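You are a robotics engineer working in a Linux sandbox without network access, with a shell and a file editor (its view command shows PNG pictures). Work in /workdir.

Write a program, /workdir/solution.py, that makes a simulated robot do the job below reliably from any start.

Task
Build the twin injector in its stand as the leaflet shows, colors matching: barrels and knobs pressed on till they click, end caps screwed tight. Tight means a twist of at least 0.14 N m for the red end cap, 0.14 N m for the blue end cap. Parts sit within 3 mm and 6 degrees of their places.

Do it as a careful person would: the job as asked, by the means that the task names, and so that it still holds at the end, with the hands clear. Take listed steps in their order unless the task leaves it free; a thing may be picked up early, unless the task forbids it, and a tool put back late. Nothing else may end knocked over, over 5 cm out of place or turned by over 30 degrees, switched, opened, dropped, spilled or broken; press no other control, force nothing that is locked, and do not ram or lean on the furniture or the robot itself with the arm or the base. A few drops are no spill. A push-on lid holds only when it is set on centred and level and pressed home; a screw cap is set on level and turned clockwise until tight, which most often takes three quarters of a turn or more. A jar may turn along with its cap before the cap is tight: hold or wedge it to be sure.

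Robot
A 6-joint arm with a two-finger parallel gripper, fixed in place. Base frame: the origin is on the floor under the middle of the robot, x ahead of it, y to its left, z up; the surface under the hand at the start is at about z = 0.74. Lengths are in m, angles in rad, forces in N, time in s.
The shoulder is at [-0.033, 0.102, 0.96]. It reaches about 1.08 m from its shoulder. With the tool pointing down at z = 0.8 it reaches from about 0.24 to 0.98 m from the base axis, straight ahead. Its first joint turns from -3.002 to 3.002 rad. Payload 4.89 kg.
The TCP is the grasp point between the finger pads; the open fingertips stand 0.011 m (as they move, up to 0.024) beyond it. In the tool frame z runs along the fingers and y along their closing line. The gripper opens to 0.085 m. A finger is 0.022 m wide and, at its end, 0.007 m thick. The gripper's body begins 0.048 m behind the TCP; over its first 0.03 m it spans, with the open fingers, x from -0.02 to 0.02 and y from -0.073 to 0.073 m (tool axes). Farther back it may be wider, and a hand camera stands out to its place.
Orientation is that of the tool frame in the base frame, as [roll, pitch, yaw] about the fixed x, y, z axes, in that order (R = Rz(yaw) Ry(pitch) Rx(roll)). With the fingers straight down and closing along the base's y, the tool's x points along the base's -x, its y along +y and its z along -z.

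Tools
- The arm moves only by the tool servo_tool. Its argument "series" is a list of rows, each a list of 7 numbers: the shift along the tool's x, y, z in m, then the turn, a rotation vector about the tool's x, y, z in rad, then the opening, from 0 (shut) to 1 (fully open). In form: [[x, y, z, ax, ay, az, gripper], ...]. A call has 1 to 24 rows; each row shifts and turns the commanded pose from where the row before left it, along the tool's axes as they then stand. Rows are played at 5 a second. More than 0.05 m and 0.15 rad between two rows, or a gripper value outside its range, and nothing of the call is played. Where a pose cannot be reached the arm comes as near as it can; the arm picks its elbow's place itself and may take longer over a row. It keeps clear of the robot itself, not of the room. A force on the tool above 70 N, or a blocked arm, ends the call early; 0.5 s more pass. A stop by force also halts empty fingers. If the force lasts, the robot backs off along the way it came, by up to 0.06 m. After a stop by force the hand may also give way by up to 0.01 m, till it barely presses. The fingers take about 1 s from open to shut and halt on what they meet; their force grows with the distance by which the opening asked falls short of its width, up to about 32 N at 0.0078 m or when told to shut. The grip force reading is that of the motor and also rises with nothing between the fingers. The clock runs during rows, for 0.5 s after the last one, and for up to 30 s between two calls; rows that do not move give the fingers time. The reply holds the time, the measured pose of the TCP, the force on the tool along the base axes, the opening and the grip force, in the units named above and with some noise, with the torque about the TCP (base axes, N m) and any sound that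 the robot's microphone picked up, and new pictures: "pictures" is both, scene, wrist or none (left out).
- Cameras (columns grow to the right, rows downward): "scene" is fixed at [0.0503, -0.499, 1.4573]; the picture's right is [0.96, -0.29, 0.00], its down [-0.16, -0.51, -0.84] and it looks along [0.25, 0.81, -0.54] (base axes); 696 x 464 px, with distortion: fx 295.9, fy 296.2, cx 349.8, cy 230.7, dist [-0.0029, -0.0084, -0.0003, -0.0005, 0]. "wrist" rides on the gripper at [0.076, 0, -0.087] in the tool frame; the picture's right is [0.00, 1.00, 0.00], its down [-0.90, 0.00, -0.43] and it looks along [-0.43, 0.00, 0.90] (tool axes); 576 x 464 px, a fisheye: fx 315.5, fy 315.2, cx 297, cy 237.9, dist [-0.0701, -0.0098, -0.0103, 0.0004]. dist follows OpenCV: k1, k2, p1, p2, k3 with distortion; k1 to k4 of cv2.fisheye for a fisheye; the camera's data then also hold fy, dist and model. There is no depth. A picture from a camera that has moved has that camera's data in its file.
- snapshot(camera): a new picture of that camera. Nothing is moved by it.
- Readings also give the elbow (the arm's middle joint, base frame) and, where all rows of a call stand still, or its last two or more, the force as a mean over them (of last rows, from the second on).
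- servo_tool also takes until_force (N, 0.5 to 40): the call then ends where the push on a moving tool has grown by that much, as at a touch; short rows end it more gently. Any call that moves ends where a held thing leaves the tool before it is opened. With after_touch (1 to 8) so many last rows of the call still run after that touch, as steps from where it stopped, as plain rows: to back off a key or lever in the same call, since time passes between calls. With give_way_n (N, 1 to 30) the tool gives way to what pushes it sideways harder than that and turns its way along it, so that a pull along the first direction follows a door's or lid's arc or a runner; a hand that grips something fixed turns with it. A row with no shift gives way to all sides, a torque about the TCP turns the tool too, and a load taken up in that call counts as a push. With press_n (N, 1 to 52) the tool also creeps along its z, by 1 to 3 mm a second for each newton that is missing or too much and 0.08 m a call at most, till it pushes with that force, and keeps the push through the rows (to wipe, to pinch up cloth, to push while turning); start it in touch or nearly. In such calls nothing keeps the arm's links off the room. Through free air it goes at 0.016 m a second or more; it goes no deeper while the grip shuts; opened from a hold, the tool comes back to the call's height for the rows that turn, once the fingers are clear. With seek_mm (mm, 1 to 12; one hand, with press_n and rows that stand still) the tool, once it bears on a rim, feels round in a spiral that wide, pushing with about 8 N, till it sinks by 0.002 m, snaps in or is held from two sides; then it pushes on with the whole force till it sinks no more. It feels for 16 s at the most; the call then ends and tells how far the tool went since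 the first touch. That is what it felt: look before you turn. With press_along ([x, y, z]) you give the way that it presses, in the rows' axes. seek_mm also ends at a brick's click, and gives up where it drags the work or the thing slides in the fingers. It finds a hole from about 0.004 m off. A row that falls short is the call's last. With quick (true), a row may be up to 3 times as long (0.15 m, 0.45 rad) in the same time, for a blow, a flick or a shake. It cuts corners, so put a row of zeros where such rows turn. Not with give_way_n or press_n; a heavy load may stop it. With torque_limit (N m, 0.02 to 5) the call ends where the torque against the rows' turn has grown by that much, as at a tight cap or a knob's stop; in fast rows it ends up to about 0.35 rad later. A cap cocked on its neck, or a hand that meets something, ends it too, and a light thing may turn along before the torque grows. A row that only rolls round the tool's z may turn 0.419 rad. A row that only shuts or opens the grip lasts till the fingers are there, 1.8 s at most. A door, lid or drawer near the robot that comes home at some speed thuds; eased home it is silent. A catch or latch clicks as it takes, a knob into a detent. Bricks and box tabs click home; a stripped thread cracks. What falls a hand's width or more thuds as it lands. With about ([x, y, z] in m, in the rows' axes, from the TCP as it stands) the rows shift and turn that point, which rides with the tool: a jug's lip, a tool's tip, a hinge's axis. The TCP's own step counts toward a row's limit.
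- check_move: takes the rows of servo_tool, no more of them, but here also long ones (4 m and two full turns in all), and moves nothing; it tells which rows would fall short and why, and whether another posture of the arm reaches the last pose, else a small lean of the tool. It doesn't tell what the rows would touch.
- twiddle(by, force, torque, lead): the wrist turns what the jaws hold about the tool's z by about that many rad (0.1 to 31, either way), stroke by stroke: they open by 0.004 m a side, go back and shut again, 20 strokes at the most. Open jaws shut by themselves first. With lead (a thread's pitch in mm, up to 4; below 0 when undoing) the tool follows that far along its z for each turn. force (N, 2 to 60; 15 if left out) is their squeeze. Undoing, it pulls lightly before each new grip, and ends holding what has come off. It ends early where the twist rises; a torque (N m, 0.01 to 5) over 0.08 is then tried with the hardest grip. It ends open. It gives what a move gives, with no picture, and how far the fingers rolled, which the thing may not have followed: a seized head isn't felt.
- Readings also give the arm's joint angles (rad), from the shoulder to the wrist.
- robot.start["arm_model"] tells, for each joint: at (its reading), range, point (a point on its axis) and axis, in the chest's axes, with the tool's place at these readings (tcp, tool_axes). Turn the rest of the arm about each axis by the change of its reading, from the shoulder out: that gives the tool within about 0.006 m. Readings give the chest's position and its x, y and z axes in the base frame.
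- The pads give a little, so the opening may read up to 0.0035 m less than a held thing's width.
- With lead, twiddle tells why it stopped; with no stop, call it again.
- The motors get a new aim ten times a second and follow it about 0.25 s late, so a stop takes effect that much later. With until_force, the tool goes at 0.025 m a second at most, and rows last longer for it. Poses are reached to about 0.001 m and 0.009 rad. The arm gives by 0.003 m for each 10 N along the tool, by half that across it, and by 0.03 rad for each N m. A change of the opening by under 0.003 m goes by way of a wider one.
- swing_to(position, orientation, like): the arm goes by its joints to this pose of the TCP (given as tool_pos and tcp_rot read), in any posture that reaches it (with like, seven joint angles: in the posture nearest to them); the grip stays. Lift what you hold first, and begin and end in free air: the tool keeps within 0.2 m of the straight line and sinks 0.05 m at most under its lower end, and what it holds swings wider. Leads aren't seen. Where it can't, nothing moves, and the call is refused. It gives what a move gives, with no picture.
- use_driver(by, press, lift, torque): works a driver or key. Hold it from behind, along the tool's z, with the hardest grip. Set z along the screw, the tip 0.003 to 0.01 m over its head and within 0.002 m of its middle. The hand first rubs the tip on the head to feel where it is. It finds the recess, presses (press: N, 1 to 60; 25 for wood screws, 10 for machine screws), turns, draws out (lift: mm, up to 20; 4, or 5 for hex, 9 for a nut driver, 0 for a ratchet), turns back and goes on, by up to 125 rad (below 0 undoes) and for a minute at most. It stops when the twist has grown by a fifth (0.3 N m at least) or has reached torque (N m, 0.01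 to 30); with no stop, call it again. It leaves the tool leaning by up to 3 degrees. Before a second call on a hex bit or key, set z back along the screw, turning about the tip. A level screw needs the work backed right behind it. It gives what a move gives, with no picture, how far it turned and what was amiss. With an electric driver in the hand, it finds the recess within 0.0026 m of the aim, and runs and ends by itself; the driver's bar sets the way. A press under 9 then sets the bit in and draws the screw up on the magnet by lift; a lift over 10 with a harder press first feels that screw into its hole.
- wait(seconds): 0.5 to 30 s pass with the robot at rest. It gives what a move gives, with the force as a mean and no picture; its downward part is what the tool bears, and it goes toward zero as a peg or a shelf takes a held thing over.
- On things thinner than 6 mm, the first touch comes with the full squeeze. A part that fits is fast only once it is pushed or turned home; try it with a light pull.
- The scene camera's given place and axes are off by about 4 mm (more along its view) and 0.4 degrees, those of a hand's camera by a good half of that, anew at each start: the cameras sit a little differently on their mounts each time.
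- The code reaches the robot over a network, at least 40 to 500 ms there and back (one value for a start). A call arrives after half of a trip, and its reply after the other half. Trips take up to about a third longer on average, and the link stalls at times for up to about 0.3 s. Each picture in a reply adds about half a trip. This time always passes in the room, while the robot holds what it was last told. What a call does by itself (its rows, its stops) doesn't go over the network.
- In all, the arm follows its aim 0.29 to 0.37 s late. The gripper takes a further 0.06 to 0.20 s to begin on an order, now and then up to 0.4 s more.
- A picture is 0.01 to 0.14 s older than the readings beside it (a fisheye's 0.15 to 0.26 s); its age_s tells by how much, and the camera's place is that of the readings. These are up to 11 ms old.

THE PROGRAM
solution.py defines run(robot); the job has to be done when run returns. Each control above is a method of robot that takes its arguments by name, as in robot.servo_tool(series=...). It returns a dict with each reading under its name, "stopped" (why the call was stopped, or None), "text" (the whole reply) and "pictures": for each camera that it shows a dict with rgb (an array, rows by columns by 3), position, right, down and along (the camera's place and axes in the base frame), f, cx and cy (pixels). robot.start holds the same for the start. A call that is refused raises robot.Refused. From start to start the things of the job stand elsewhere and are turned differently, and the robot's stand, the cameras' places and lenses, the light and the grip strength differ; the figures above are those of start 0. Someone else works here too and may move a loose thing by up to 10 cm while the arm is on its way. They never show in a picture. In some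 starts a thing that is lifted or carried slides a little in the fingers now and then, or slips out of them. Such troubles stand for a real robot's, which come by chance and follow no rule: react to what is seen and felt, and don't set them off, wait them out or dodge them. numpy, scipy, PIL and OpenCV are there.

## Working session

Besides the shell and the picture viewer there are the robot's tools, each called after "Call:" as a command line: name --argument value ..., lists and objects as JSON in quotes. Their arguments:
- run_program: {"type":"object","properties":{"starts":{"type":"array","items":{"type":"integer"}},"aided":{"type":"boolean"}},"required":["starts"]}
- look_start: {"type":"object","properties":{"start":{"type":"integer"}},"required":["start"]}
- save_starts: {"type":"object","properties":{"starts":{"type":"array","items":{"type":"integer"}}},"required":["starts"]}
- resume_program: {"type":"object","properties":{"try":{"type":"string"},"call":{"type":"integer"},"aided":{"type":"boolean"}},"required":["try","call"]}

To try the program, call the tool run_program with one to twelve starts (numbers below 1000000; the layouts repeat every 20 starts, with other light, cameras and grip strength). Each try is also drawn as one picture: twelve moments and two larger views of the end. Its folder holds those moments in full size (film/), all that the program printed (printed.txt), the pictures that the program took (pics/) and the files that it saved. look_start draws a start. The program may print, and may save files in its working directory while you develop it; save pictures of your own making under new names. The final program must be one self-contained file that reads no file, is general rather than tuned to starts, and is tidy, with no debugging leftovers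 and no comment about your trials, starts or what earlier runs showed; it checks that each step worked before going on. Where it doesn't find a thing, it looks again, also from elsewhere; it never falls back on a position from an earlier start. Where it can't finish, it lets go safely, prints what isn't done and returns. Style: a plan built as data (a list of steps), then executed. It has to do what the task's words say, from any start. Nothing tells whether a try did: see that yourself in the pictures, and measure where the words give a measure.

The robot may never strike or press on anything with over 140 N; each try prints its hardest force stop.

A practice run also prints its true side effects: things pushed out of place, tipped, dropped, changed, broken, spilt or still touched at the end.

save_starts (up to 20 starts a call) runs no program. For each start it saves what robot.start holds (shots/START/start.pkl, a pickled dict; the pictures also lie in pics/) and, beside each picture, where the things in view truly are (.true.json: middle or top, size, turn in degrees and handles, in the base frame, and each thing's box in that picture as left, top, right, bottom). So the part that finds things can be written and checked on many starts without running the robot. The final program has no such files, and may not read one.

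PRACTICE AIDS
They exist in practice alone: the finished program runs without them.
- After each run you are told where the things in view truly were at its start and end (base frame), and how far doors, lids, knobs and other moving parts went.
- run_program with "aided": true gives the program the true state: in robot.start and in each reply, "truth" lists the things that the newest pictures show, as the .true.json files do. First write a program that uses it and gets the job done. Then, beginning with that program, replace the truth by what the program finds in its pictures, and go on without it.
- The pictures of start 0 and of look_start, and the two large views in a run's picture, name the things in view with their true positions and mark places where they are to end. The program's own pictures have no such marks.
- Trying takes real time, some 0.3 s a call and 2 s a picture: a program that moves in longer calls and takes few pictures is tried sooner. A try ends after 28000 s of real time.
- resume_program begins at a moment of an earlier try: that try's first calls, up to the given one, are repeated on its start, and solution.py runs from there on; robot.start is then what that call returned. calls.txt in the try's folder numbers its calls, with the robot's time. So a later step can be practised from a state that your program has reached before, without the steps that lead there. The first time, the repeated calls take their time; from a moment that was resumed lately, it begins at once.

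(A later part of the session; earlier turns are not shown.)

```bash
cd /workdir && ls && wc -l src/*.py && cat src/60_plan.py
```

```text
cal.pkl
cal1.py
cam.py
col1.py
crops.py
crops2.py
data.py
dcrop.py
det_a.txt
det_b.txt
dev.py
devtail.py
disc.py
dr.sh
dump.py
ed.py
ex
ex1.py
inhand.pkl
lay
lg.py
lib0.py
lib1.py
meas.py
mk.py
mkex.py
mont.py
nt.sh
pics
replay.py
runs
rv.py
shots
show.py
sinks.py
slips.py
solution.py
solution_022.py
sp.py
src
src_019
src_020
src_022
src_026
src_old
start0
t1.py
t_board.py
t_cal.py
t_cand.py
t_close.py
t_det.py
t_dim.py
t_ev.py
t_fit.py
t_h1.py
t_h2.py
t_h3.py
t_h4.py
t_h5.py
t_hand.py
t_inhand.py
t_k.py
t_knob.py
t_leaf.py
t_lying.py
t_moved.py
t_odds.py
t_off.py
t_old.py
t_plan.py
t_rest.py
t_roll.py
t_room.py
t_room2.py
t_slide.py
t_spot.py
t_track.py
t_way.py
tr.py
v
  250 src/10_geometry.py
   68 src/20_shapes.py
   60 src/25_kinds.py
  290 src/30_vision.py
  234 src/40_search.py
  176 src/50_arm.py
  206 src/60_plan.py
  173 src/70_scene.py
  559 src/80_job.py
 2016 total


# ---------------------------------------------------------------- choosing holds and ways

MOST_LEAN = np.radians(53)
LEAST_GAP = 1.5 * MM
HEIGHTS = [0.07, 0.13, 0.185, 0.225, 0.265, 0.305, 0.345, 0.385]
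OVER_ALL = 0.185


@dataclass(eq=False)
class Hold:
    """A way to hold a part: the tool's pose in the part's frame."""
    grip: Grip
    tool: np.ndarray
    cost: float


@dataclass
class Stance:
    """The hand at a part: the part's pose, the fingers' opening, and how far it goes back and up to be clear of it."""
    part: np.ndarray
    opening: float
    back: float
    rise: float
    cost: float

    def way_off(self, tool):
        behind = tool @ pose(-self.back * Z)
        return behind, shifted(behind, self.rise * Z)


@dataclass
class Transfer:
    thing: Thing
    hold: Hold
    source: Stance
    target: Stance
    cost: float

    @property
    def grasp(self):
        return self.source.part @ self.hold.tool


@lru_cache(maxsize=None)
def holds(kind):
    found = []
    for rank, grip in enumerate(kind.grips):
        depths = sorted({grip.depth, min(grip.depth, 8), 4, 1})
        for yaw, pitch, depth in itertools.product((0,) if kind.round else (0, np.pi),
                                                   np.radians(np.arange(-180, 180, 7.5)), depths):
            R = rot((grip.across - 1) * np.pi / 2 * X) @ hand_axes(yaw, pitch)
            tool = pose(np.array(grip.point) * MM + R[:, 2] * (depth * MM - fingertip(grip.width * MM)), R)
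            cost = 0.2 * rank + 0.8 * (1 - depth / grip.depth) + 2.5 * min(abs(pitch), 0.4) + 0.1 * (pitch < 0)
            found.append(Hold(grip, tool, cost))
    return sorted(found, key=lambda hold: hold.cost)


def spun(T, count):
    """The same place, turned in even steps about the part's own axis."""
    return [T @ pose(R=rot(2 * np.pi * i / count * Z)) for i in range(count)]


def spins(thing):
    """The poses that a thing may be taken to have; a round one lying has its y level in the first."""
    if not thing.kind.round:
        return [thing.pose]
    level = heading(thing.pose[2, :2]) if slant(thing.pose) % np.pi > 0.1 else 0.0
    return spun(thing.pose @ pose(R=rot(level * Z)), 36)


@lru_cache(maxsize=None)
def backing(shape, hold, opening, up):
    """How far the open hand must draw back before it can rise past a part. up: the vertical in the part's frame."""
    passing = (shape.skin - np.arange(0, 0.07, 6 * MM)[:, None, None] * up).reshape(-1, 3)
    least = min(hand(opening).gap(hold.tool, shape.skin), 3 * MM) - 0.5 * MM
    return next((back for back in (0, 0.02, 0.04) if hand(opening).gap(hold.tool @ pose(-back * Z), passing) > least), 0.06)


def raised(T, height, opening, load):
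    """T raised till all of the hand and its load are that high."""
    low = min([hand(opening).lowest(T)] + ([load.shape.lowest(T @ load.pose)] if load else []))
    return shifted(T, max(0.0, height - low) * Z)


class Space:
    """What the arm must keep clear of. missed: poses of the tool at which a grip has failed."""

    def __init__(self, chain, things, missed):
        clouds = [thing.skin for thing in things]
        for thing in things:
            if thing.kind.name == "leaflet":
                behind = pose(thing.pose[:3, 3], rot(heading(thing.pose[:3, 0]) * Z)) @ pose(0.22 * Y)
                clouds.append(apply(behind, WALL.skin))
        self.chain, self.trees, self.missed = chain, [cKDTree(cloud) for cloud in clouds], missed

    def gaps(self, T, q, opening, load=None):
        """How near the arm, the hand and what it holds come to each thing."""
        centres, radii = self.chain.links(q)
        bodies = [(hand(opening), T)] + ([(load.shape, T @ load.pose)] if load else [])
        gaps = [FAR]
        for tree in self.trees:
            gaps.append(min(FAR, (tree.query(centres, distance_upper_bound=0.07 + FAR)[0] - radii).min()))
            for shape, where in bodies:
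                corners = apply(where, shape.corners)
                if outside(*np.maximum(tree.mins - corners.max(0), corners.min(0) - tree.maxes)) < FAR:
                    gaps[-1] = min(gaps[-1], shape.gap(where, tree.data))
        return np.array(gaps)

    def stance(self, shape, hold, parts, top=0.0, most_lean=MOST_LEAN):
        """The best of the part's poses to hold it at, if any will do. top: a height to rise clear of."""
        width = hold.grip.width * MM
        parts = np.array(parts)
        tools = parts @ hold.tool
        lean = np.arccos(np.clip(-tools[:, 2, 2], -1, 1))
        low = (tools[:, 2, :3] @ hand(width).corners.T).min(1) + tools[:, 2, 3]
        good = (lean < most_lean) & (low > BENCH + LEAST_GAP)
        if not good.any():
            return None
        parts, tools, lean, low = parts[good], tools[good], lean[good], low[good]
        rises = np.array([max(45 * MM, shape.highest(part) + 28 * MM - z, top + 22 * MM - min(z, shape.lowest(part)))
                          for part, z in zip(parts, low)])
        q, reached = self.chain.solve([*tools, *(shifted(T, rise * Z) for T, rise in zip(tools, rises))])
        q, reached = q.reshape(2, -1, 6), reached.reshape(2, -1).all(0)
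        costs = 0.5 * lean + 2 * lean ** 4 + 0.06 * np.abs(q[0, :, 5]) + 1.5 * soft(q[:, :, 2].min(0), 0.45, 0.2)
        for T in self.missed:
            alike = np.abs((tools[:, :3, 1:3] * T[:3, 1:3]).sum(1)).min(1) > 0.9
            costs += 2 * alike * (np.linalg.norm(tools[:, :3, 3] - T[:3, 3], axis=1) < 12 * MM)
        best = None
        for i in sorted(np.flatnonzero(reached), key=lambda i: costs[i]):
            for spare, extra in ((16 * MM, 0.0), (8 * MM, 0.3)):
                if best and costs[i] + extra >= best.cost:
                    break
                back = backing(shape, hold, width + spare, tuple(parts[i, 2, :3].round(2)))
                stance = Stance(parts[i], width + spare, back, rises[i], costs[i] + extra + 20 * back)
                gaps = np.minimum(self.gaps(tools[i], q[0, i], stance.opening),
                                  self.gaps(stance.way_off(tools[i])[1], q[1, i], stance.opening))
                stance.cost += (soft(gaps, 25 * MM, 0) ** 2 + 2 * soft(gaps, 6 * MM, 0)).sum()
                if gaps.min() > LEAST_GAP and not (best and best.cost <= stance.cost):
                    best = stance
                if gaps.min() > 12 * MM:
                    break
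        return best

    def transfer(self, thing, targets, top=0.0, most_lean=MOST_LEAN):
        """The best way to take a thing and set it at one of the targets, if there is one."""
        best, least, sources = None, np.inf, spins(thing)
        for hold in holds(thing.kind):
            if best and hold.cost + least > best.cost:
                break
            if (np.array(targets)[:, 2, :3] @ hold.tool[:3, 2]).min() > -np.cos(most_lean):
                continue
            if hand((hold.grip.width + 8) * MM).gap(hold.tool, thing.shape.skin) < 2 * MM:
                continue
            source = self.stance(thing.shape, hold, sources)
            target = source and self.stance(thing.shape, hold, targets, top, most_lean)
            if target:
                cost, least = hold.cost + source.cost + target.cost, min(least, 0.7 * (source.cost + target.cost))
                if not best or cost < best.cost:
                    best = Transfer(thing, hold, source, target, cost)
        return best

    def lifted(self, T, height, opening, load):
        """T raised till all of the hand and its load are that high, and drawn in or out till the arm reaches it."""
        top, outward = raised(T, height, opening, load), toward(self.chain.bearing(T[:3, 3]))
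        options = [shifted(top, 0.015 * steps * outward) for steps in sorted(range(-26, 13), key=abs)]
        return options[self.chain.solve(options)[1].argmax()]

    def climb(self, T, height, opening, load):
        """Poses from T to the lifted one, straight up as far as the arm reaches."""
        top = self.lifted(T, height, opening, load)
        straight = between(T, shifted(T, (top[2, 3] - T[2, 3]) * Z), 0.03)
        straight = straight[:np.append(self.chain.solve(straight)[1], False).argmin()]
        return straight + between(([T] + straight)[-1], top, 0.04)

    def gaps_along(self, poses, opening, load):
        """The least gap to each thing on a way."""
        return np.min([self.gaps(T, q, opening, load) for T, q in zip(poses, self.chain.solve(poses)[0])], 0)

    def across(self, a, b):
        """Poses from a to b with the joints turning evenly."""
        q = self.chain.solve([a, b])[0]
        dense = self.chain.forward(np.linspace(*q, 41))
        shifts = np.linalg.norm(np.diff(dense[:, :3, 3], axis=0), axis=1)
        turns = np.linalg.norm(rotvec(dense[1:, :3, :3] @ dense[:-1, :3, :3].swapaxes(1, 2)), axis=1)
        return list(self.chain.forward(span(*q, 40 * max(shifts.max() / 0.04, turns.max() / 0.135)))[1:-1]) + [b]

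    def route(self, start, goal, opening, load, floor):
        """Three legs of poses: up, across and down; above the floor, and no higher than they need to be."""
        best, best_margin = None, -15 * MM
        near = np.linalg.norm(goal[:2, 3] - start[:2, 3]) < 0.08
        ends = [self.gaps_along([T], opening, load) for T in (start, goal)]
        for height in [0.0] * int(near) + [height for height in HEIGHTS if height >= floor]:
            up, down = (self.climb(T, BENCH + height, opening, load) for T in (start, goal))
            across = [raised(T, BENCH + height, opening, load) for T in self.across(up[-1], down[-1])]
            legs = [up, across, down[::-1] + [goal]]
            margin = min((self.gaps_along(leg, opening, load) - 0.7 * allowed).min()
                         for leg, allowed in zip(legs, (ends[0], FAR if height else np.minimum(*ends), ends[1])))
            if margin >= 0:
                return legs
            if margin > best_margin:
                best, best_margin = legs, margin
        if not best:
            raise NoWay("there is no clear way for the arm")
        return best
```

```bash
cd /workdir && cat src/80_job.py
```

```text
# ---------------------------------------------------------------- taking parts and setting them down

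GRIPPED = np.array([1 * MM, 1 * MM, 0, 0, 0, 0.02])
SETTING_HEIGHTS = (0, 4 * MM, 8 * MM)
SLIDING = np.array([0.15 * MM, 0.3 * MM, 1.5 * MM, 0.002, 0.015, 0.002])
SKEWING = np.array([3 * MM, 0.5 * MM, 4 * MM, 0.04, 0.08, 0.04])


@dataclass
class Load:
    """The held part: its pose in the tool frame, how well it showed when it was taken, and what it leaves in view."""
    kind: Kind
    grip: Grip
    pose: np.ndarray
    support: float = 0.0
    view: View = None
    engaged: bool = False

    @property
    def shape(self):
        return self.kind.shape

    @property
    def width(self):
        return self.grip.width * MM

    @property
    def pinch(self):
        return np.array(self.grip.point) * MM

    @property
    def hold(self):
        return Hold(self.grip, inv(self.pose), 0.0)


def rested(shape, ups, spot):
    """Poses of a shape at a spot: with any of these axes up, and facing every way."""
    return [pose(spot, rot(yaw * Z)) @ resting(shape, up) for up in ups for yaw in np.radians(np.arange(0, 360, 20))]


class Handler(Scene):

    def confirmed(self, thing, view, sigma, reaches, least):
        """A thing's fit in a close view. If that does not show it, the thing is given up as lost."""
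        result = fit(thing.shape, thing.pose, [view], sigma, blockers(self.besides(thing), thing.pose), reaches)
        note("target", thing.kind.name, result, thing.pose)
        if result.support < least:
            self.lose(thing)
            raise Trouble(f"the {thing.kind.name} is not as it was seen")
        return result

    def still_there(self, transfer, view):
        """Checks the thing and its neighbours in a view; tells whether the transfer still holds."""
        thing, before, count = transfer.thing, transfer.thing.pose, len(self.things)
        self.check([t for t in self.besides(thing) if t.shape.gap(t.pose, thing.skin) < FAR
                    or np.linalg.norm(t.middle - thing.middle) < 0.17], [view])
        if len(self.things) < count:
            raise Trouble(f"something near the {thing.kind.name} is not as it was seen")
        thing.pose = self.confirmed(thing, view, LEVEL, (10, 5, 3), 0.25 if thing.inspected else 0.42).pose
        transfer.source.part = thing.pose @ inv(before) @ transfer.source.part
        moved = np.linalg.norm(apply(before, thing.shape.middle) - thing.middle)
        return moved < 5 * MM and (thing.kind.round or thing.shape.apart(before, thing.pose) < 5 * MM)

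    def close_on(self, transfer, pinch):
        """Takes the fingers round the thing and shuts them; returns the thing's fit in the view from there."""
        arm, thing, source = self.arm, transfer.thing, transfer.source
        near = shifted(transfer.grasp, 2 * MM * Z)
        behind, over = source.way_off(near)
        arm.move(over)
        touched = arm.follow(between(over, behind, 4 * MM) + between(behind, near, 4 * MM), until_force=6)
        if not touched:
            arm.centre(transfer.grasp, pinch)
            arm.grip(0, pictures="wrist")
        if touched or abs(arm.pinched - transfer.hold.grip.width * MM) > 4 * MM:
            self.lose(thing)
            raise Trouble(f"the fingers did not get round the {thing.kind.name}")
        return self.confirmed(thing, self.view(), GRIPPED, (6, 3), 0.12)

    def take(self, transfer):
        """Grips the thing, if it is where the transfer has it; tells whether it did."""
        arm, thing, hold, source = self.arm, transfer.thing, transfer.hold, transfer.source
        over = source.way_off(transfer.grasp)[1]
        high = self.space().lifted(over, BENCH + OVER_ALL, OPEN, None)
        for T in ([high] if high[2, 3] > over[2, 3] + 0.04 else []) + [over]:
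            if not self.still_there(transfer, self.look(T, source.opening)):
                return False
        load = Load(thing.kind, hold.grip, inv(hold.tool))
        pinch = apply(load.pose, load.pinch)
        try:
            seen = self.close_on(transfer, pinch)
        except Trouble:
            self.missed.append(transfer.grasp)
            arm.aim = arm.pose
            self.withdraw(source)
            raise
        likely = shifted(seen.pose, (thing.middle - apply(seen.pose, thing.shape.middle)) / 2)
        actual = inv(arm.pose) @ likely @ inv(thing.pose) @ source.part
        load.pose = turned(load.pose, rotvec(actual[:3, :3] @ hold.tool[:3, :3]) * Y, pinch)
        load.pose = shifted(load.pose, (apply(actual, load.pinch) - pinch) * [1, 0, 1])
        load.support, load.view = seen.support, self.view().past(load)
        self.things, self.load = self.besides(thing), load
        return True

    def check_load(self, view):
        """Follows a part that has slid or turned in the fingers; returns by how much (inf: it is not made out)."""
        load, held, across = self.load, view.tool @ self.load.pose, view.tool[:3, 1]
        level, pinch = unit(np.cross(across, Z)), apply(held, load.pinch)
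        axes = np.stack([level, across, np.cross(level, across)], 1)
        was_up = view.tool[:3, :3] @ load.view.tool[2, :3]
        ups = [Z] if was_up[2] > 0.95 else [Z, was_up]

        def fits(drops, pitches, sigma, reaches=(5, 3)):
            guesses = [turned(shifted(held, -drop * MM * up), pitch * across, pinch)
                       for up in ups for drop in drops for pitch in pitches]
            return [fit(load.shape, T, [view], sigma, (), reaches, apply(inv(T), pinch), axes) for T in guesses]

        def evidence(other):
            return other.count * (other.support - 0.3) - load.shape.apart(other.pose, held) / MM

        best = fits([0], [0], SLIDING.clip(max=0.3 * MM))[0]
        note("load", load, best, held)
        if best.support > 0.8 * load.support:
            return 0.0
        other = max(fits(range(-6, 31, 3), (0, -0.1, 0.1, -0.25, 0.25), SLIDING)
                    + fits(range(-24, 61, 12), (0, -0.3, 0.3, -0.7, 0.7), SKEWING, (20, 10, 5, 3)), key=evidence)
        note("slid", load.kind.name, other, held)
        if other.support > 0.7 * load.support and evidence(other) > evidence(best) + 15:
            best = other
        moved = load.shape.apart(best.pose, held)
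        if moved < 3 * MM:
            return 0.0 if best.support > 0.55 * load.support else np.inf
        load.pose, load.support = inv(view.tool) @ best.pose, best.support
        return moved

    def let_go(self, opening):
        self.arm.ease()
        self.arm.grip(opening)
        if self.load:
            self.wanted.append(self.load.kind)
            self.load = None

    def withdraw(self, stance):
        """Opens the fingers and takes them clear of the part, for a view."""
        self.let_go(stance.opening)
        behind, over = stance.way_off(self.arm.aim)
        self.arm.follow(between(self.arm.aim, behind, 0.01) + between(behind, over, 0.02), still=2, pictures="wrist")
        return self.view()

    def set_down(self, stance):
        """Sets the held part on the bench."""
        arm, load = self.arm, self.load
        over = shifted(stance.part, stance.rise * Z)
        if self.check_load(self.look(over @ inv(load.pose))):
            arm.move(over @ inv(load.pose), still=2)
        arm.creep(-stance.rise - 15 * MM, 3)
        arm.follow([], still=2)
        T = arm.pose @ load.pose
        self.withdraw(stance)
        self.add(Thing(load.kind, shifted(T, (BENCH - load.shape.lowest(T)) * Z)))

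    def on_free_spot(self, thing, choices, plan):
        """The best that plan makes of a free spot, for the first choice of axes to point up that allows any."""
        spots = self.free_spots(thing)
        for ups, height in itertools.product(choices, SETTING_HEIGHTS):
            ways = [(plan(rested(thing.shape, ups, spot + height * Z)), cost) for spot, cost in spots]
            ways = [(way.cost + cost, way) for way, cost in ways if way]
            if ways:
                return min(ways, key=lambda option: option[0])[1]
        return None

    def put_back(self):
        """Gets rid of the held part where there is room."""
        load = self.load
        thing = Thing(load.kind, self.arm.pose @ load.pose)
        choices = [[up] for up in load.kind.stable + [thing.pose[2, :3]]]
        stance = self.on_free_spot(thing, choices, partial(self.space().stance, load.shape, load.hold))
        if not stance:
            raise Trouble(f"there is no room to set the {load.kind.name} down")
        self.set_down(stance)

    def onto_bench(self, thing):
        """A way to set a thing down where there is room, nearer to upright if it can be."""
        rests = thing.kind.rests
        now = max(rests, key=lambda rest: rest[0] @ thing.pose[2, :3])[1]
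        choices = [[up for up, lifts in rests if lifts == left] for left in sorted({max(now - 1, 0), now})]
        return self.on_free_spot(thing, choices, partial(self.space(thing).transfer, thing))

    def free_hand(self):
        """Empties the hand and takes it straight up, above what is near."""
        arm = self.arm
        with suppress(Trouble):
            arm.follow([], still=3)
        if not (self.load and arm.holding) or self.load.engaged or arm.snapped:
            self.let_go(arm.opening or arm.pinched + 8 * MM)
        near = [t.shape.highest(t.pose) for t in self.things if np.linalg.norm((t.middle - arm.aim[:3, 3])[:2]) < 0.12]
        arm.follow(self.space().climb(arm.aim, max(near + [BENCH + 0.05]) + 0.025, round(arm.reply["width"], 3), self.load))
        if self.load:
            self.put_back()


# ---------------------------------------------------------------- the job

@dataclass(frozen=True)
class Step:
    """A part and its place, in mm from the middle of the stand's underside.

    x: along the stand. seat: the height of the part's underside at the end. The other heights count from the seat:
    entry, where it begins to go in; within, where it is surely in; rest, where it stays till it is made fast.
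    lean: how far the tool may lean there (degrees). yielding: whether it is felt in with a hand that gives way.
    finish: what makes the part fast, and with what push (N).
    """
    part: str
    x: float
    seat: float
    entry: float
    within: float
    rest: float = 0.0
    lean: float = 16.0
    yielding: bool = False
    finish: str = ""
    push: float = 0.0

    def __str__(self):
        return self.part + ("" if KINDS[self.part].count == 1 else f" on the {'red' if self.x < 0 else 'blue'} side")


PLAN = [
    Step("block", 0, seat=20, entry=14, within=3.5, lean=50, yielding=True),
    Step("red barrel", -PITCH, seat=54, entry=14, within=12.7, rest=7, finish="click", push=31),
    Step("blue barrel", PITCH, seat=54, entry=14, within=12.7, rest=7, finish="click", push=31),
    Step("plunger", -PITCH, seat=74, entry=99, within=30, lean=24),
    Step("plunger", PITCH, seat=74, entry=99, within=30, lean=24),
    Step("red cap", -PITCH, seat=161, entry=68, within=10, rest=4.5, finish="screw", push=13),
    Step("blue cap", PITCH, seat=161, entry=68, within=10, rest=4.5, finish="screw", push=13),
    Step("yoke", 0, seat=209, entry=20, within=7, lean=31),
    Step("knob", -PITCH, seat=221, entry=8, within=4.5, lean=31, finish="click", push=13),
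    Step("knob", PITCH, seat=221, entry=8, within=4.5, lean=31, finish="click", push=13)]

TIGHT = 0.14
TOLERANCE = 3 * MM
HOP = 25 * MM
NUDGES = [(0, 0), (0, 0), (1.5, 0), (-1.5, 0), (0, 1.5), (0, -1.5)]
ROLL_RANGE = 2.75
GUIDED = np.array([0.4 * MM, 0.4 * MM, 1.5 * MM, 0.002, 0.002, 0.005])


class Job(Handler):
    """step: the step at hand. fast: whether its part was felt to go home."""

    def __init__(self, robot):
        super().__init__(robot)
        self.step, self.fast = PLAN[0], False

    # ------------------------------------------------------------ the stand and what is in it

    def seat(self):
        return self.stand().pose @ pose(np.array([self.step.x, 0, self.step.seat]) * MM)

    def seats(self):
        kind = KINDS[self.step.part]
        return spun(self.seat(), 36 if kind.round else 2 if kind.shape is YOKE else 1)

    def in_line(self, T):
        """Whether a part at T stands on the step's seat or a little above it."""
        x, y, z = T[:3, 3] - self.seat()[:3, 3]
        return np.hypot(x, y) < TOLERANCE and -5 * MM < z < 22 * MM and slant(T) < 0.05

    def placed(self):
        return next((thing for thing in self.named(self.step.part) if self.in_line(thing.pose)), None)

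    def find_placed(self, views):
        """Looks for the step's part on its seat, a little above it, or caught there at one end."""
        kind, stand, seat = KINDS[self.step.part], self.stand(), self.seat()
        if kind in self.wanted and not self.placed():
            guesses = [shifted(seat, height * MM * Z) for height in range(0, 22, 3)]
            guesses += [turned(guesses[2], pitch * seat[:3, 1], apply(guesses[2], kind.shape.middle))
                        for pitch in (-0.1, 0.1) if not kind.round]
            fits = [fit(kind.shape, T, views, GUIDED, [(stand.shape, stand.pose)], (5, 3)) for T in guesses]
            best = max(fits, key=lambda f: f.support - np.linalg.norm((f.pose - seat)[:3, 3] * [60, 60, 8]))
            note("built", kind.name, best, seat)
            if best.support > 0.4 and best.count > 30:
                self.add(Thing(kind, best.pose, inspected=True))

    def discover(self, volume, views, names, focus=None):
        super().discover(volume, views, ("leaflet", "stand"), focus)
        if focus is not None and any(np.linalg.norm(stand.middle - focus) < 0.2 for stand in self.named("stand")):
            self.find_placed(views)
        super().discover(volume, views, names, focus)

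    def measure_stand(self, view, hidden_by=()):
        """Corrects the stand's place from a view; tells whether it is much where it was."""
        stand = self.stand()
        before = stand.pose
        result = fit(stand.shape, before, [view], LEVEL, [*blockers(self.besides(stand), before), *hidden_by])
        note("stand", result, before)
        if result.support > 0.4:
            stand.pose = result.pose
        else:
            self.lose(stand)
            self.inspect(stand.middle)
        return result.support > 0.4 and stand.shape.apart(before, stand.pose) < 4 * MM

    # ------------------------------------------------------------ bringing a part to its place

    def choose(self):
        """The next move for the step, and whether it takes the part into the stand."""
        step, lean = self.step, np.radians(self.step.lean)
        for thing in self.seek(step.part):
            if thing in self.things and not (thing.inspected or thing in self.plain):
                self.lose(thing)
                self.inspect(thing.middle)
        placed = self.placed()
        transfer = placed and self.space(placed).transfer(placed, spins(placed), most_lean=lean)
        if transfer:
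            transfer.source = transfer.target
            return transfer, True
        things, top = self.seek(step.part), self.seat()[2, 3] + step.entry * MM
        for final in (True, False):
            transfers = [self.space(t).transfer(t, self.seats(), top, lean) if final else self.onto_bench(t) for t in things]
            if any(transfers):
                return min(filter(None, transfers), key=lambda transfer: transfer.cost), final
        for thing in things:
            thing.inspected = False
        raise Trouble(f"the {step.part} is not in reach")

    def beside(self, over):
        """A pose level with the one over the stand and a short clear hop from it, where the camera sees the stand."""
        load, stand, space, width = self.load, self.stand(), self.space(), round(self.load.width, 3)
        outline = apply(over @ load.pose, load.shape.skin[::5])[:, :2]
        plate = cKDTree(stand.skin[:, :2])
        everything = cKDTree(np.concatenate([thing.skin[:, :2] for thing in self.things]))
        options = []
        for way in map(toward, np.arange(16) * np.pi / 8):
            distance = next(d for d in np.arange(0.04, 0.5, 0.01) if plate.query(outline + d * way[:2])[0].min() > 0.02)
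            T = shifted(over, distance * way)
            seen = load.view.sees(apply(load.view.tool @ inv(T), stand.skin)).mean()
            crowded = soft(everything.query(outline + distance * way[:2])[0].min(), 0.02, 0)
            options.append((distance + 0.2 * np.linalg.norm((T - self.arm.aim)[:2, 3]) - 0.3 * seen + 0.1 * crowded, T))
        allowed = np.minimum(0.7 * space.gaps_along([over], width, load), 15 * MM)
        for _, T in sorted(options, key=lambda option: option[0]):
            hop = between(over, T, 0.02)
            if self.chain.solve(hop)[1].all() and (space.gaps_along(hop, width, load) >= allowed).all():
                return T
        return over

    def approach(self):
        """Carries the held part to the stand, checks both, and takes it over its place; returns the stance there."""
        step, load = self.step, self.load
        lift = (step.entry * MM + HOP) * Z
        for _ in range(4):
            seat = self.seat()
            stance = self.space().stance(load.shape, load.hold, self.seats(), seat[2, 3] + step.entry * MM,
                                         np.radians(step.lean + 15))
            if not stance:
                break
            view = self.look(self.beside(shifted(stance.part @ inv(load.pose), lift)))
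            slid = self.check_load(view)
            if slid > HOP - 3 * MM:
                raise Trouble(f"the {step.part} is no longer held as it was taken")
            if self.measure_stand(view.past(load)) and not slid:
                stance.part = self.seat() @ inv(seat) @ stance.part
                self.arm.move(shifted(stance.part @ inv(load.pose), lift))
                return stance
        raise Trouble(f"the {step.part} cannot be set in as it is held")

    def short_of_seat(self):
        return (self.arm.pose @ self.load.pose)[2, 3] - self.seat()[2, 3]

    def sink(self):
        """Lowers the held part till it goes no farther; tells whether it is then in."""
        arm, rest = self.arm, self.step.rest * MM
        for _ in range(6):
            before = self.short_of_seat()
            if before > rest + 3 * MM:
                arm.creep(rest - before, 4)
            arm.press(5)
            if arm.snapped or self.short_of_seat() > before - 0.7 * MM or self.short_of_seat() < rest + 0.7 * MM:
                break
            arm.ease()
        note("sink", self.short_of_seat() * 1e3)
        return arm.snapped or -5 * MM < self.short_of_seat() < self.step.within * MM

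    def feel_in(self):
        """Lowers the held part with a hand that gives way, stepping off any rim toward the side that sinks."""
        arm, step, level = self.arm, self.step, self.arm.aim[:3, :3]
        for _ in range(4):
            arm.creep(-self.short_of_seat(), 2.5)
            for _ in range(2):
                before = self.short_of_seat()
                arm.press(5, 12, give_way_n=1)
                if self.short_of_seat() < MM or self.short_of_seat() > before - 1.5 * MM:
                    break
            note("feel", self.short_of_seat() * 1e3, rotvec(arm.pose[:3, :3] @ level.T) * 1e3)
            if self.short_of_seat() < step.within * MM:
                return self.short_of_seat() > -5 * MM
            aside = 1.3 * MM * unit(np.cross(rotvec(arm.pose[:3, :3] @ level.T), Z))
            arm.centre(pose(arm.pose[:3, 3] + aside + (step.entry * MM - self.short_of_seat()) * Z, level))
        return False

    def goes_in(self, again):
        """Tells whether the held part goes in, and clicks if it is to. again: it may have clicked before."""
        if self.step.yielding:
            return self.feel_in()
        return self.sink() and (self.step.finish != "click" or self.click() or again)

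    def insert(self, stance, again):
        """Sets the held part in; returns the stance at which it is held there."""
        arm, load, step = self.arm, self.load, self.step
        for nudge in NUDGES:
            touched = False
            if not self.in_line(arm.pose @ load.pose):
                stance = self.approach()
                touched = arm.creep(3 * MM - HOP, 4)
                if not touched:
                    ready = shifted(stance.part, np.r_[nudge, step.entry + 3] * MM)
                    arm.centre(ready @ inv(load.pose), load.pose[:3, 3])
            if arm.snapped or not touched and self.goes_in(again):
                load.engaged = True
                return stance
            arm.rise(step.entry * MM + HOP - self.short_of_seat(), step=0.01)
        raise Trouble(f"the {step.part} does not go in")

    # ------------------------------------------------------------ making it fast

    def click(self):
        """Presses the held part on, harder and harder; tells whether it clicked."""
        for force in span(9, self.step.push, (self.step.push - 9) / 4.5):
            if not self.arm.snapped:
                self.arm.press(force)
        return self.arm.snapped

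    def screw(self):
        """Turns the cap down stroke by stroke, then twists it tight while a push keeps the barrel from turning."""
        arm, step, grip, space = self.arm, self.step, self.load.grip, self.space()
        centre = self.seat()[:3, 3] + ((grip.point[2] - grip.depth + 1.5) * MM + fingertip(grip.width * MM)) * Z
        opening = (grip.width + 9) * MM
        poses = [pose(centre, hand_axes(self.chain.bearing(centre) - roll))
                 for roll in np.arange(-ROLL_RANGE, ROLL_RANGE + 0.01, 0.25)]
        q, reached = self.chain.solve(poses)
        free, count = ndimage.label([ok and space.gaps(T, angles, opening).min() > 2 * MM
                                     for T, angles, ok in zip(poses, q, reached)])
        arc = np.flatnonzero(free == np.bincount(free, free > 0).argmax())
        if not count or len(arc) < 6:
            raise Trouble(f"there is no room to turn the {step.part}")
        first, last = q[arc[[0, -1]], 5]

        def room():
            return last - arm.reply["joint angles"][-1]

        def regrip():
            arm.ease()
            arm.grip(opening)
            back = room() - (last - first)
            rows = int(abs(back) / 0.4) + 1
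            arm.follow([arm.aim @ pose(R=rot(back * i / rows * Z)) for i in range(1, rows + 1)])
            arm.centre(poses[arc[0]])
            arm.grip(0)
            if abs(arm.pinched - grip.width * MM) > 4 * MM:
                raise Trouble(f"the fingers did not get round the {step.part}")

        def twist(push):
            """The twist that the cap bears as it is turned on under a push."""
            if room() < 0.9:
                regrip()
            arm.press(push)
            twists = []
            for _ in range(4):
                arm.press(push, 4, 0.05)
                twists.append(arm.reply["moment"][2])
            note("twists", push, twists)
            return np.mean(twists[1:])

        if np.linalg.norm((arm.pose[:3, 3] - centre)[:2]) > 1.3 * MM or slant(arm.pose) < np.pi - 0.025:
            regrip()
        for _ in range(16):
            if not 0.9 < room() < last - first + 0.1:
                regrip()
            if arm.press(4, int(min(room(), 4.8) / 0.2), 0.2, torque_limit=0.10):
                for push in (step.push, step.push + 3, step.push + 7):
                    borne = twist(push)
                    if borne > TIGHT + 0.04:
                        return
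                    if borne < 0.1:
                        break
        raise Trouble(f"the {step.part} does not get tight")

    # ------------------------------------------------------------ a step from beginning to end

    def advance(self):
        """Takes the step's part, and builds it in or sets it down so that it can be."""
        step = self.step
        transfer, final = self.choose()
        note("transfer", step.part, final, transfer)
        if not self.take(transfer):
            return
        again, self.fast = transfer.source is transfer.target, False
        if not again:
            self.arm.rise(transfer.source.rise, step=0.015)
        if not final:
            self.set_down(transfer.target)
            return
        stance = self.insert(transfer.target, again)
        if step.finish == "screw":
            self.screw()
            stance.opening = min(stance.opening, self.load.width + 9 * MM)
        self.fast = bool(step.finish) or abs(self.short_of_seat()) < 2 * MM
        view = self.withdraw(stance)
        self.measure_stand(view, [(transfer.thing.shape, self.seat())])
        self.find_placed([view])
        if not self.placed():
            raise Trouble(f"the {step.part} is not seen in its place")

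    def done(self):
        """Whether the step's part sits in its place, and fast. If so, it counts as part of the stand from now on."""
        step, part, stand = self.step, self.placed(), self.stand()
        if not part:
            return False
        height = abs(part.pose[2, 3] - self.seat()[2, 3])
        if not (self.fast and height < TOLERANCE if step.finish else self.fast or height < TOLERANCE):
            return False
        solids = [solid.moved(np.array([step.x, 0, step.seat]) * MM) for solid in part.shape.solids]
        stand.kind = Kind("stand", Shape(*stand.shape.solids, *solids), stand.kind.rests)
        self.things = self.besides(part)
        return True

    def do(self, step):
        """Carries out a step. Where something goes wrong, it frees the hand, looks round there and tries again."""
        self.step, self.fast, mishap = step, False, None
        for _ in range(20):
            try:
                if mishap is not None:
                    self.free_hand()
                    self.inspect(mishap)
                    mishap = None
                if self.done():
                    return
                self.advance()
            except Trouble as trouble:
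                print(f"{step}: {trouble}")
                mishap = self.arm.pose[:3, 3] if mishap is None else mishap
        raise Stuck(f"the {step} could not be built in")


def run(robot):
    job, left = Job(robot), list(PLAN)
    try:
        job.survey()
        while left:
            job.do(left[0])
            left.pop(0)
    except (Stuck, Trouble, robot.Refused) as reason:
        print(f"Giving up: {reason}")
    for _ in range(3):
        with suppress(Stuck, Trouble, robot.Refused):
            job.free_hand()
            break
    print("Not done: " + ", ".join(map(str, left)) if left else "The injector is built.")
```

```bash
cd /workdir && cat src/70_scene.py src/25_kinds.py src/20_shapes.py
```

```text
# ---------------------------------------------------------------- knowing the bench

SURVEY = ([(0.48, 1.06, -0.15, bearing) for bearing in (-45, -15, 15, 45, 70)]
          + [(0.68, 1.08, 0.2, bearing) for bearing in (58, 32, 6, -20, -45)])
WORKPLACE = (0.55, 0.05), 0.85
ROUND_ABOUT = [(-1.2, 0.15, 0.34), (0.0, -0.45, 0.30), (1.2, 0.15, 0.34)]
SEEN = 0.3


class Scene:
    """What is known of the bench, and the looks at it.

    wanted: the kinds that are missing. load: the held part. room: bare spots of the bench.
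    plain: the things that stood upright at first, and need no closer look. missed: where grips have failed.
    """

    def __init__(self, robot):
        self.arm, self.chain, self.optics = Arm(robot), Chain(robot.start), Optics()
        self.things, self.load, self.room = [], None, None
        self.plain, self.last_seen, self.missed = [], {}, []
        self.wanted = [kind for kind in KINDS.values() for _ in range(kind.count)]
        self.variation = itertools.cycle((0.0, 0.0, 1.0, -1.0, 0.5, -0.5))

    def named(self, name):
        return [thing for thing in self.things if thing.kind.name == name]

    def besides(self, thing):
        return [other for other in self.things if other is not thing]

    def space(self, without=None):
        return Space(self.chain, self.besides(without), self.missed)

    def lose(self, thing):
        self.things = self.besides(thing)
        self.wanted.append(thing.kind)
        self.last_seen[thing.kind.name] = [thing.pose]

    def add(self, thing):
        self.things.append(thing)
        self.wanted.remove(thing.kind)
        note("found", thing.kind.name, thing.pose)

    def view(self):
        return View(self.arm.reply, self.optics)

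    def look(self, T, opening=OPEN):
        """Takes the hand to T by a clear way, for a view. Empty fingers take the opening once they are up."""
        arm, load = self.arm, self.load
        width = round(load.width if load else max(opening, arm.opening), 3)
        floor = 0.0 if load and not self.wanted else OVER_ALL
        up, across, down = self.space().route(arm.aim, T, width, load, floor)
        if not load and opening != arm.opening:
            arm.follow(up)
            arm.opening, up = opening, []
        arm.follow(up + across + down, still=2, pictures="wrist")
        return self.view()

    def tour(self, poses, floor=0.19):
        """Readings with a picture from those of the poses that the hand can get to, or from above them."""
        replies, space, load = [], self.space(), self.load
        width = round(load.width if load else OPEN, 3)
        for T in poses:
            options = [space.lifted(T, BENCH + floor + more, width, load) for more in (0, 0.05, 0.1, 0.15)]
            clear = [T for T, reached in zip(options, self.chain.solve(options)[1])
                     if reached and space.gaps_along([T], width, load).min() > 25 * MM]
            with suppress(NoWay):
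                if clear:
                    self.look(clear[0])
                    replies.append(self.arm.reply)
        return replies

    def over_bench(self):
        base, change = self.chain.points[0] * [1, 1, 0], next(self.variation)
        return self.tour([pose(base + radius * toward(np.radians(bearing + 9 * change)) + z * Z,
                               hand_axes(np.radians(bearing + 40 * change), lean))
                          for radius, z, lean, bearing in SURVEY])

    def round_about(self, point, closer=0.0):
        view, change, poses = View(self.arm.robot.start, self.optics), next(self.variation), []
        camera = inv(view.tool) @ view.given
        for yaw, lean, distance in ROUND_ABOUT:
            R = hand_axes(self.chain.bearing(point) + yaw + 0.5 * change, lean)
            poses.append(pose(point - R @ apply(camera, (distance - closer) * Z), R))
        return self.tour(poses, 0.19 - closer)

    def views(self, replies):
        return [View(reply, self.optics).past(self.load) for reply in replies]

    def survey(self):
        """Looks over the whole bench, measures the camera's mount, and finds the things."""
        replies = self.over_bench()
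        self.optics.learn_color(replies)
        views = self.views(replies)
        volume = Volume(views, *WORKPLACE)
        self.room = volume.room()
        self.discover(volume, views, ("leaflet", "stand"))
        middle = self.stand().middle
        views += self.views(self.round_about(middle))
        self.optics.mount = calibrate(views, middle)[:6]
        note("optics", self.optics)
        for view in views:
            view.mount(self.optics.mount)
        self.check(self.things, views)
        self.discover(volume, views, KINDS)
        self.plain = [thing for thing in self.things if slant(thing.pose) < 0.1 and thing.pose[2, 3] < BENCH + 4 * MM]

    def check(self, things, views):
        """Corrects the places of those things that the views show well, and gives up those that are gone."""
        for thing in things:
            near = [view for view in views if np.linalg.norm(view.eye - thing.middle) < 0.6]
            if any(view.sees(thing.skin).mean() > 0.7 for view in near):
                result = locate(thing.kind, thing.pose, views, self.besides(thing))
                note("check", thing.kind.name, result, thing.pose)
                if result.support > SEEN:
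                    thing.pose = result.pose
                elif result.count > 30 and thing.shape is not LEAFLET:
                    self.lose(thing)

    def discover(self, volume, views, names, focus=None):
        """Searches for the missing things of these names. focus: a point that the views show from near by."""
        for name in names:
            kinds = [kind for kind in self.wanted if kind.name == name]
            hints = self.last_seen.get(name, [])
            for thing in search(kinds[0], len(kinds), volume, views, self.things, hints) if kinds else []:
                thing.inspected = focus is not None and np.linalg.norm((thing.middle - focus)[:2]) < 0.1
                self.add(thing)

    def inspect(self, point):
        """Looks round a place on the bench: at what is known there, and for what is missing."""
        point = np.r_[point[:2], BENCH + 0.02]
        views = self.views(self.round_about(point))
        self.check([t for t in self.things if np.linalg.norm((t.middle - point)[:2]) < 0.25], views)
        count = len(self.things)
        if self.wanted:
            self.discover(Volume(views, point, 0.22), views, KINDS, point)
        for thing in self.things[count:]:
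            if thing.inspected and np.ptp(thing.shape.corners) < 0.05 and thing.middle[2] < BENCH + 0.06:
                close = self.views(self.round_about(thing.middle, 0.12))
                thing.pose = way_up(thing, close + views, self.besides(thing))
                note("found", "close " + thing.kind.name, thing.pose)

    def seek(self, name):
        """The things of that name; if none is known, the whole bench is searched from changing places."""
        for _ in range(3):
            if not self.named(name):
                views = self.views(self.over_bench())
                self.check(self.things, views)
                self.discover(Volume(views, *WORKPLACE), views, KINDS)
            if not self.named(name) and self.named("stand"):
                self.inspect(self.stand().middle)
        if not self.named(name):
            raise Stuck(f"the {name} is not in sight")
        return self.named(name)

    def stand(self):
        """The stand, with all that is built on it so far."""
        return self.seek("stand")[0]

    def free_spots(self, thing):
        """A few places with room all round, and their costs: low if far from the edge, easy to reach and near by."""
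        places, inland = self.room
        obstacles = cKDTree(np.concatenate([other.skin[:, :2] for other in self.besides(thing)]))
        room = obstacles.query(places[:, :2])[0]
        costs = (0.5 * np.linalg.norm(places - thing.middle, axis=1) + 20 * (self.chain.radius(places) - 0.62) ** 2
                 + 8 * np.maximum(0.17 - room, 0) + 8 * np.maximum(0.25 - inland, 0))
        costs[(room < 0.085) | (inland < 0.12)] = np.inf
        spots = []
        while len(spots) < 3 and np.isfinite(costs).any():
            spots.append((places[costs.argmin()], costs.min()))
            costs[np.linalg.norm(places - spots[-1][0], axis=1) < 0.1] = np.inf
        return spots


@dataclass(frozen=True)
class Grip:
    """The fingers pinch a part across an axis, at a point of it, and reach so far past that point."""
    point: tuple
    width: float
    depth: float
    across: int = 1


@dataclass(eq=False)
class Kind:
    """A kind of thing. Each way that it can lie is given by its axis that then points up.

    rests: the ways to set it down, each with how many lifts that is from upright. balances: other ways that it stays.
    leans: some ways that it may be propped on other things. stub: how deep it sinks into the board's holes, in mm.
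    """
    name: str
    shape: Shape
    rests: list
    balances: list = ()
    leans: list = ()
    grips: list = ()
    round: bool = False
    count: int = 1
    stub: float = 0.0

    @property
    def stable(self):
        return [up for up, _ in self.rests] + list(self.balances)


def tipped(degrees, way=X):
    return np.cos(np.radians(degrees)) * Z + np.sin(np.radians(degrees)) * way


ROUND_RESTS = [(Z, 0), (X, 1), (-Z, 2)]

KINDS = {kind.name: kind for kind in [
    Kind("leaflet", LEAFLET, [(tipped(30, -Y), 0)]),
    Kind("stand", STAND, [(Z, 0)]),
    Kind("board", BOARD, [(Z, 0)]),
    Kind("block", BLOCK, [(tipped(21), 0), (tipped(-21), 0), (X, 1), (-X, 1), (Y, 2), (-Y, 2), (-Z, 2)], stub=20,
         balances=[Z, tipped(54, Y), tipped(-54, Y)],
         grips=[*(Grip((x, 0, 34), 43.4, 16) for x in (0, -14, 14, -36, 36)),
                *(Grip((x, 0, 34), 28, 14, 2) for x in (-36, 36))]),
    *(Kind(f"{side} barrel", BARRELS[side], ROUND_RESTS, round=True, stub=15,
           leans=[tipped(degrees) for degrees in (30, 55, 75, 105, 125, 150)],
           grips=[Grip((0, 0, z), 38, 14) for z in (91, 75, 55)]) for side in SIDES),
    *(Kind(f"{side} cap", CAPS[side], ROUND_RESTS, round=True,
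           leans=[tipped(degrees) for degrees in (25, 55, 125, 155)],
           grips=[Grip((0, 0, z), 46.3, 6) for z in (11, 6.5)]) for side in SIDES),
    Kind("yoke", YOKE, [(Z, 0), (X, 1), (Y, 2)], leans=[tipped(13), tipped(28)],
         grips=[*(Grip((x, 0, 8), 23.5, 4.5) for x in (0, -14, 14, -36, 36)), Grip((36, 0, 6), 12.3, 6, 2)]),
    Kind("plunger", PLUNGER, [(Z, 0), (tipped(94.7), 1)], round=True, count=2,
         leans=[tipped(degrees) for degrees in (25, 50, 68, 82, 104, 116)],
         grips=[Grip((0, 0, z), 8.9, 14) for z in (124, 90, 50)]),
    Kind("knob", KNOB, [(Z, 0), (tipped(81), 1), (tipped(104), 1), (-Z, 2)], round=True, count=2, balances=[tipped(59)],
         grips=[Grip((0, 0, 10.5), 27.3, 7.5)])]}


# ---------------------------------------------------------------- the parts and the hand

PITCH = 36
SIDES = {"red": (RED, -1), "blue": (BLUE, 1)}

STAND = Shape(
    Box(DARK, (-84.8, -54.8, 0), (84.8, 54.8, 11.7)),
    *(Box(color, (38.2 * s, -50.8, 11.7), (65.8 * s, -34.5, 11.8)) for color, s in SIDES.values()),
    *(Box(DARK, (40 * s, -28, 11.7), (65 * s, 28, 52)) for _, s in SIDES.values()))

BLOCK = Shape(
    Drum(CHROME, 0, 20, 7),
    Box(STEEL, (-58.6, -21.7, 20), (58.6, 21.7, 48)),
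    *(Drum(color, 48, 48.05, 20.45, x=PITCH * s) for color, s in SIDES.values()),
    *(Drum(STEEL, 48.05, 48.1, 12.8, x=PITCH * s) for _, s in SIDES.values()),
    *(Box(color, (27.7 * s, -21.75, 35), (44.3 * s, 21.75, 44)) for color, s in SIDES.values()))

BARRELS = {side: Shape(Drum(color, 0, 15, 10), Drum(color, 15, 119, 18.93), Drum(HOLE, 119, 119.05, 16.4), marked=False)
           for side, (color, _) in SIDES.items()}

CAPS = {side: Shape(Drum(HOLE, -0.05, 0, 19.5), Drum(color, 0, 17.7, 22.75, 23.15), Drum(HOLE, 17.7, 17.75, 5.5))
        for side, (color, _) in SIDES.items()}

PLUNGER = Shape(Drum(CHROME, 0, 15.3, 14.35), Drum(STEEL, 15.3, 17.3, 14.35),
                Drum(CHROME, 17.3, 135.3, 4.45), Drum(CHROME, 135.3, 154.4, 3))

YOKE = Shape(Box(GOLD, (-55.7, -11.75, 0), (55.7, 11.75, 12.3)),
             *(Drum(HOLE, -0.05, 12.35, 3.6, x=PITCH * s) for s in (-1, 1)))

KNOB = Shape(Drum(DARK, -0.05, 0, 3.6), Drum(HOLE, 0, 5.9, 9, 12.6), Drum(HOLE, 5.9, 11.4, 12.6, 13.7),
             Drum(HOLE, 11.4, 20.3, 13.7, 11.9), Drum(DARK, 20.3, 23.4, 11.9, 1))

BOARD = Shape(Box(PINE, (-100, -90, 0), (100, 90, 22)),
              Drum(HOLE, 22, 22.05, 8, y=-50), *(Drum(HOLE, 22, 22.05, 10.5, x=50 * s, y=45) for s in (-1, 1)))

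LEAFLET = Shape(Box(STEEL, (-210, 0, 0), (210, 4, 300)))

WALL = Shape(Box(ELSE, (-700, 0, 0), (700, 1, 420)), step=20 * MM)


def fingertip(width):
    """How far beyond the TCP the fingers end at an opening."""
    return np.sqrt(0.0571 ** 2 - (width / 2 - 0.0049) ** 2) - 0.032


def finger_boxes(width):
    """The fingers, their links and the palm at an opening, in the tool frame."""
    w, tip = width / 2 / MM, fingertip(width) / MM
    boxes = [Box(DARK, (-20, -28, -95), (20, 28, -48))]
    for s in (-1, 1):
        boxes += [Box(DARK, (-11, s * w, tip - 38), (11, s * (w + 7), tip)),
                  Box(DARK, (-8, s * w, tip - 38), (8, s * (w + 12), tip - 18)),
                  Box(DARK, (-14, s * (w + 1), tip - 56), (14, s * (w + 24), tip - 37))]
        for share in np.linspace(0, 1, 6):
            y, z = (w + 8) * (1 - share) + 13 * share, (tip - 50) * (1 - share) - 82 * share
            boxes.append(Box(DARK, (-20, s * (y - 6), z - 6), (20, s * (y + 6), z + 6)))
            y, z = (w + 24) * (1 - share) + (52 + w / 4) * share, (tip - 44) * (1 - share) + (-66 - w / 2) * share
            boxes.append(Box(DARK, (-14, s * (y - 8), z - 7), (14, s * (y + 7), z + 7)))
    return boxes


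@lru_cache(maxsize=None)
def hand(width):
    """The fingers at an opening, and with some room to spare the gripper's body, its plug and the camera."""
    return Shape(*finger_boxes(width), Drum(DARK, -240, -88, 46), Box(DARK, (-63, -27, -125), (-35, 27, -71)),
                 Box(DARK, (35, -13, -127), (70, 13, -90)), Box(DARK, (57, -20, -119), (105, 20, -73)))
```

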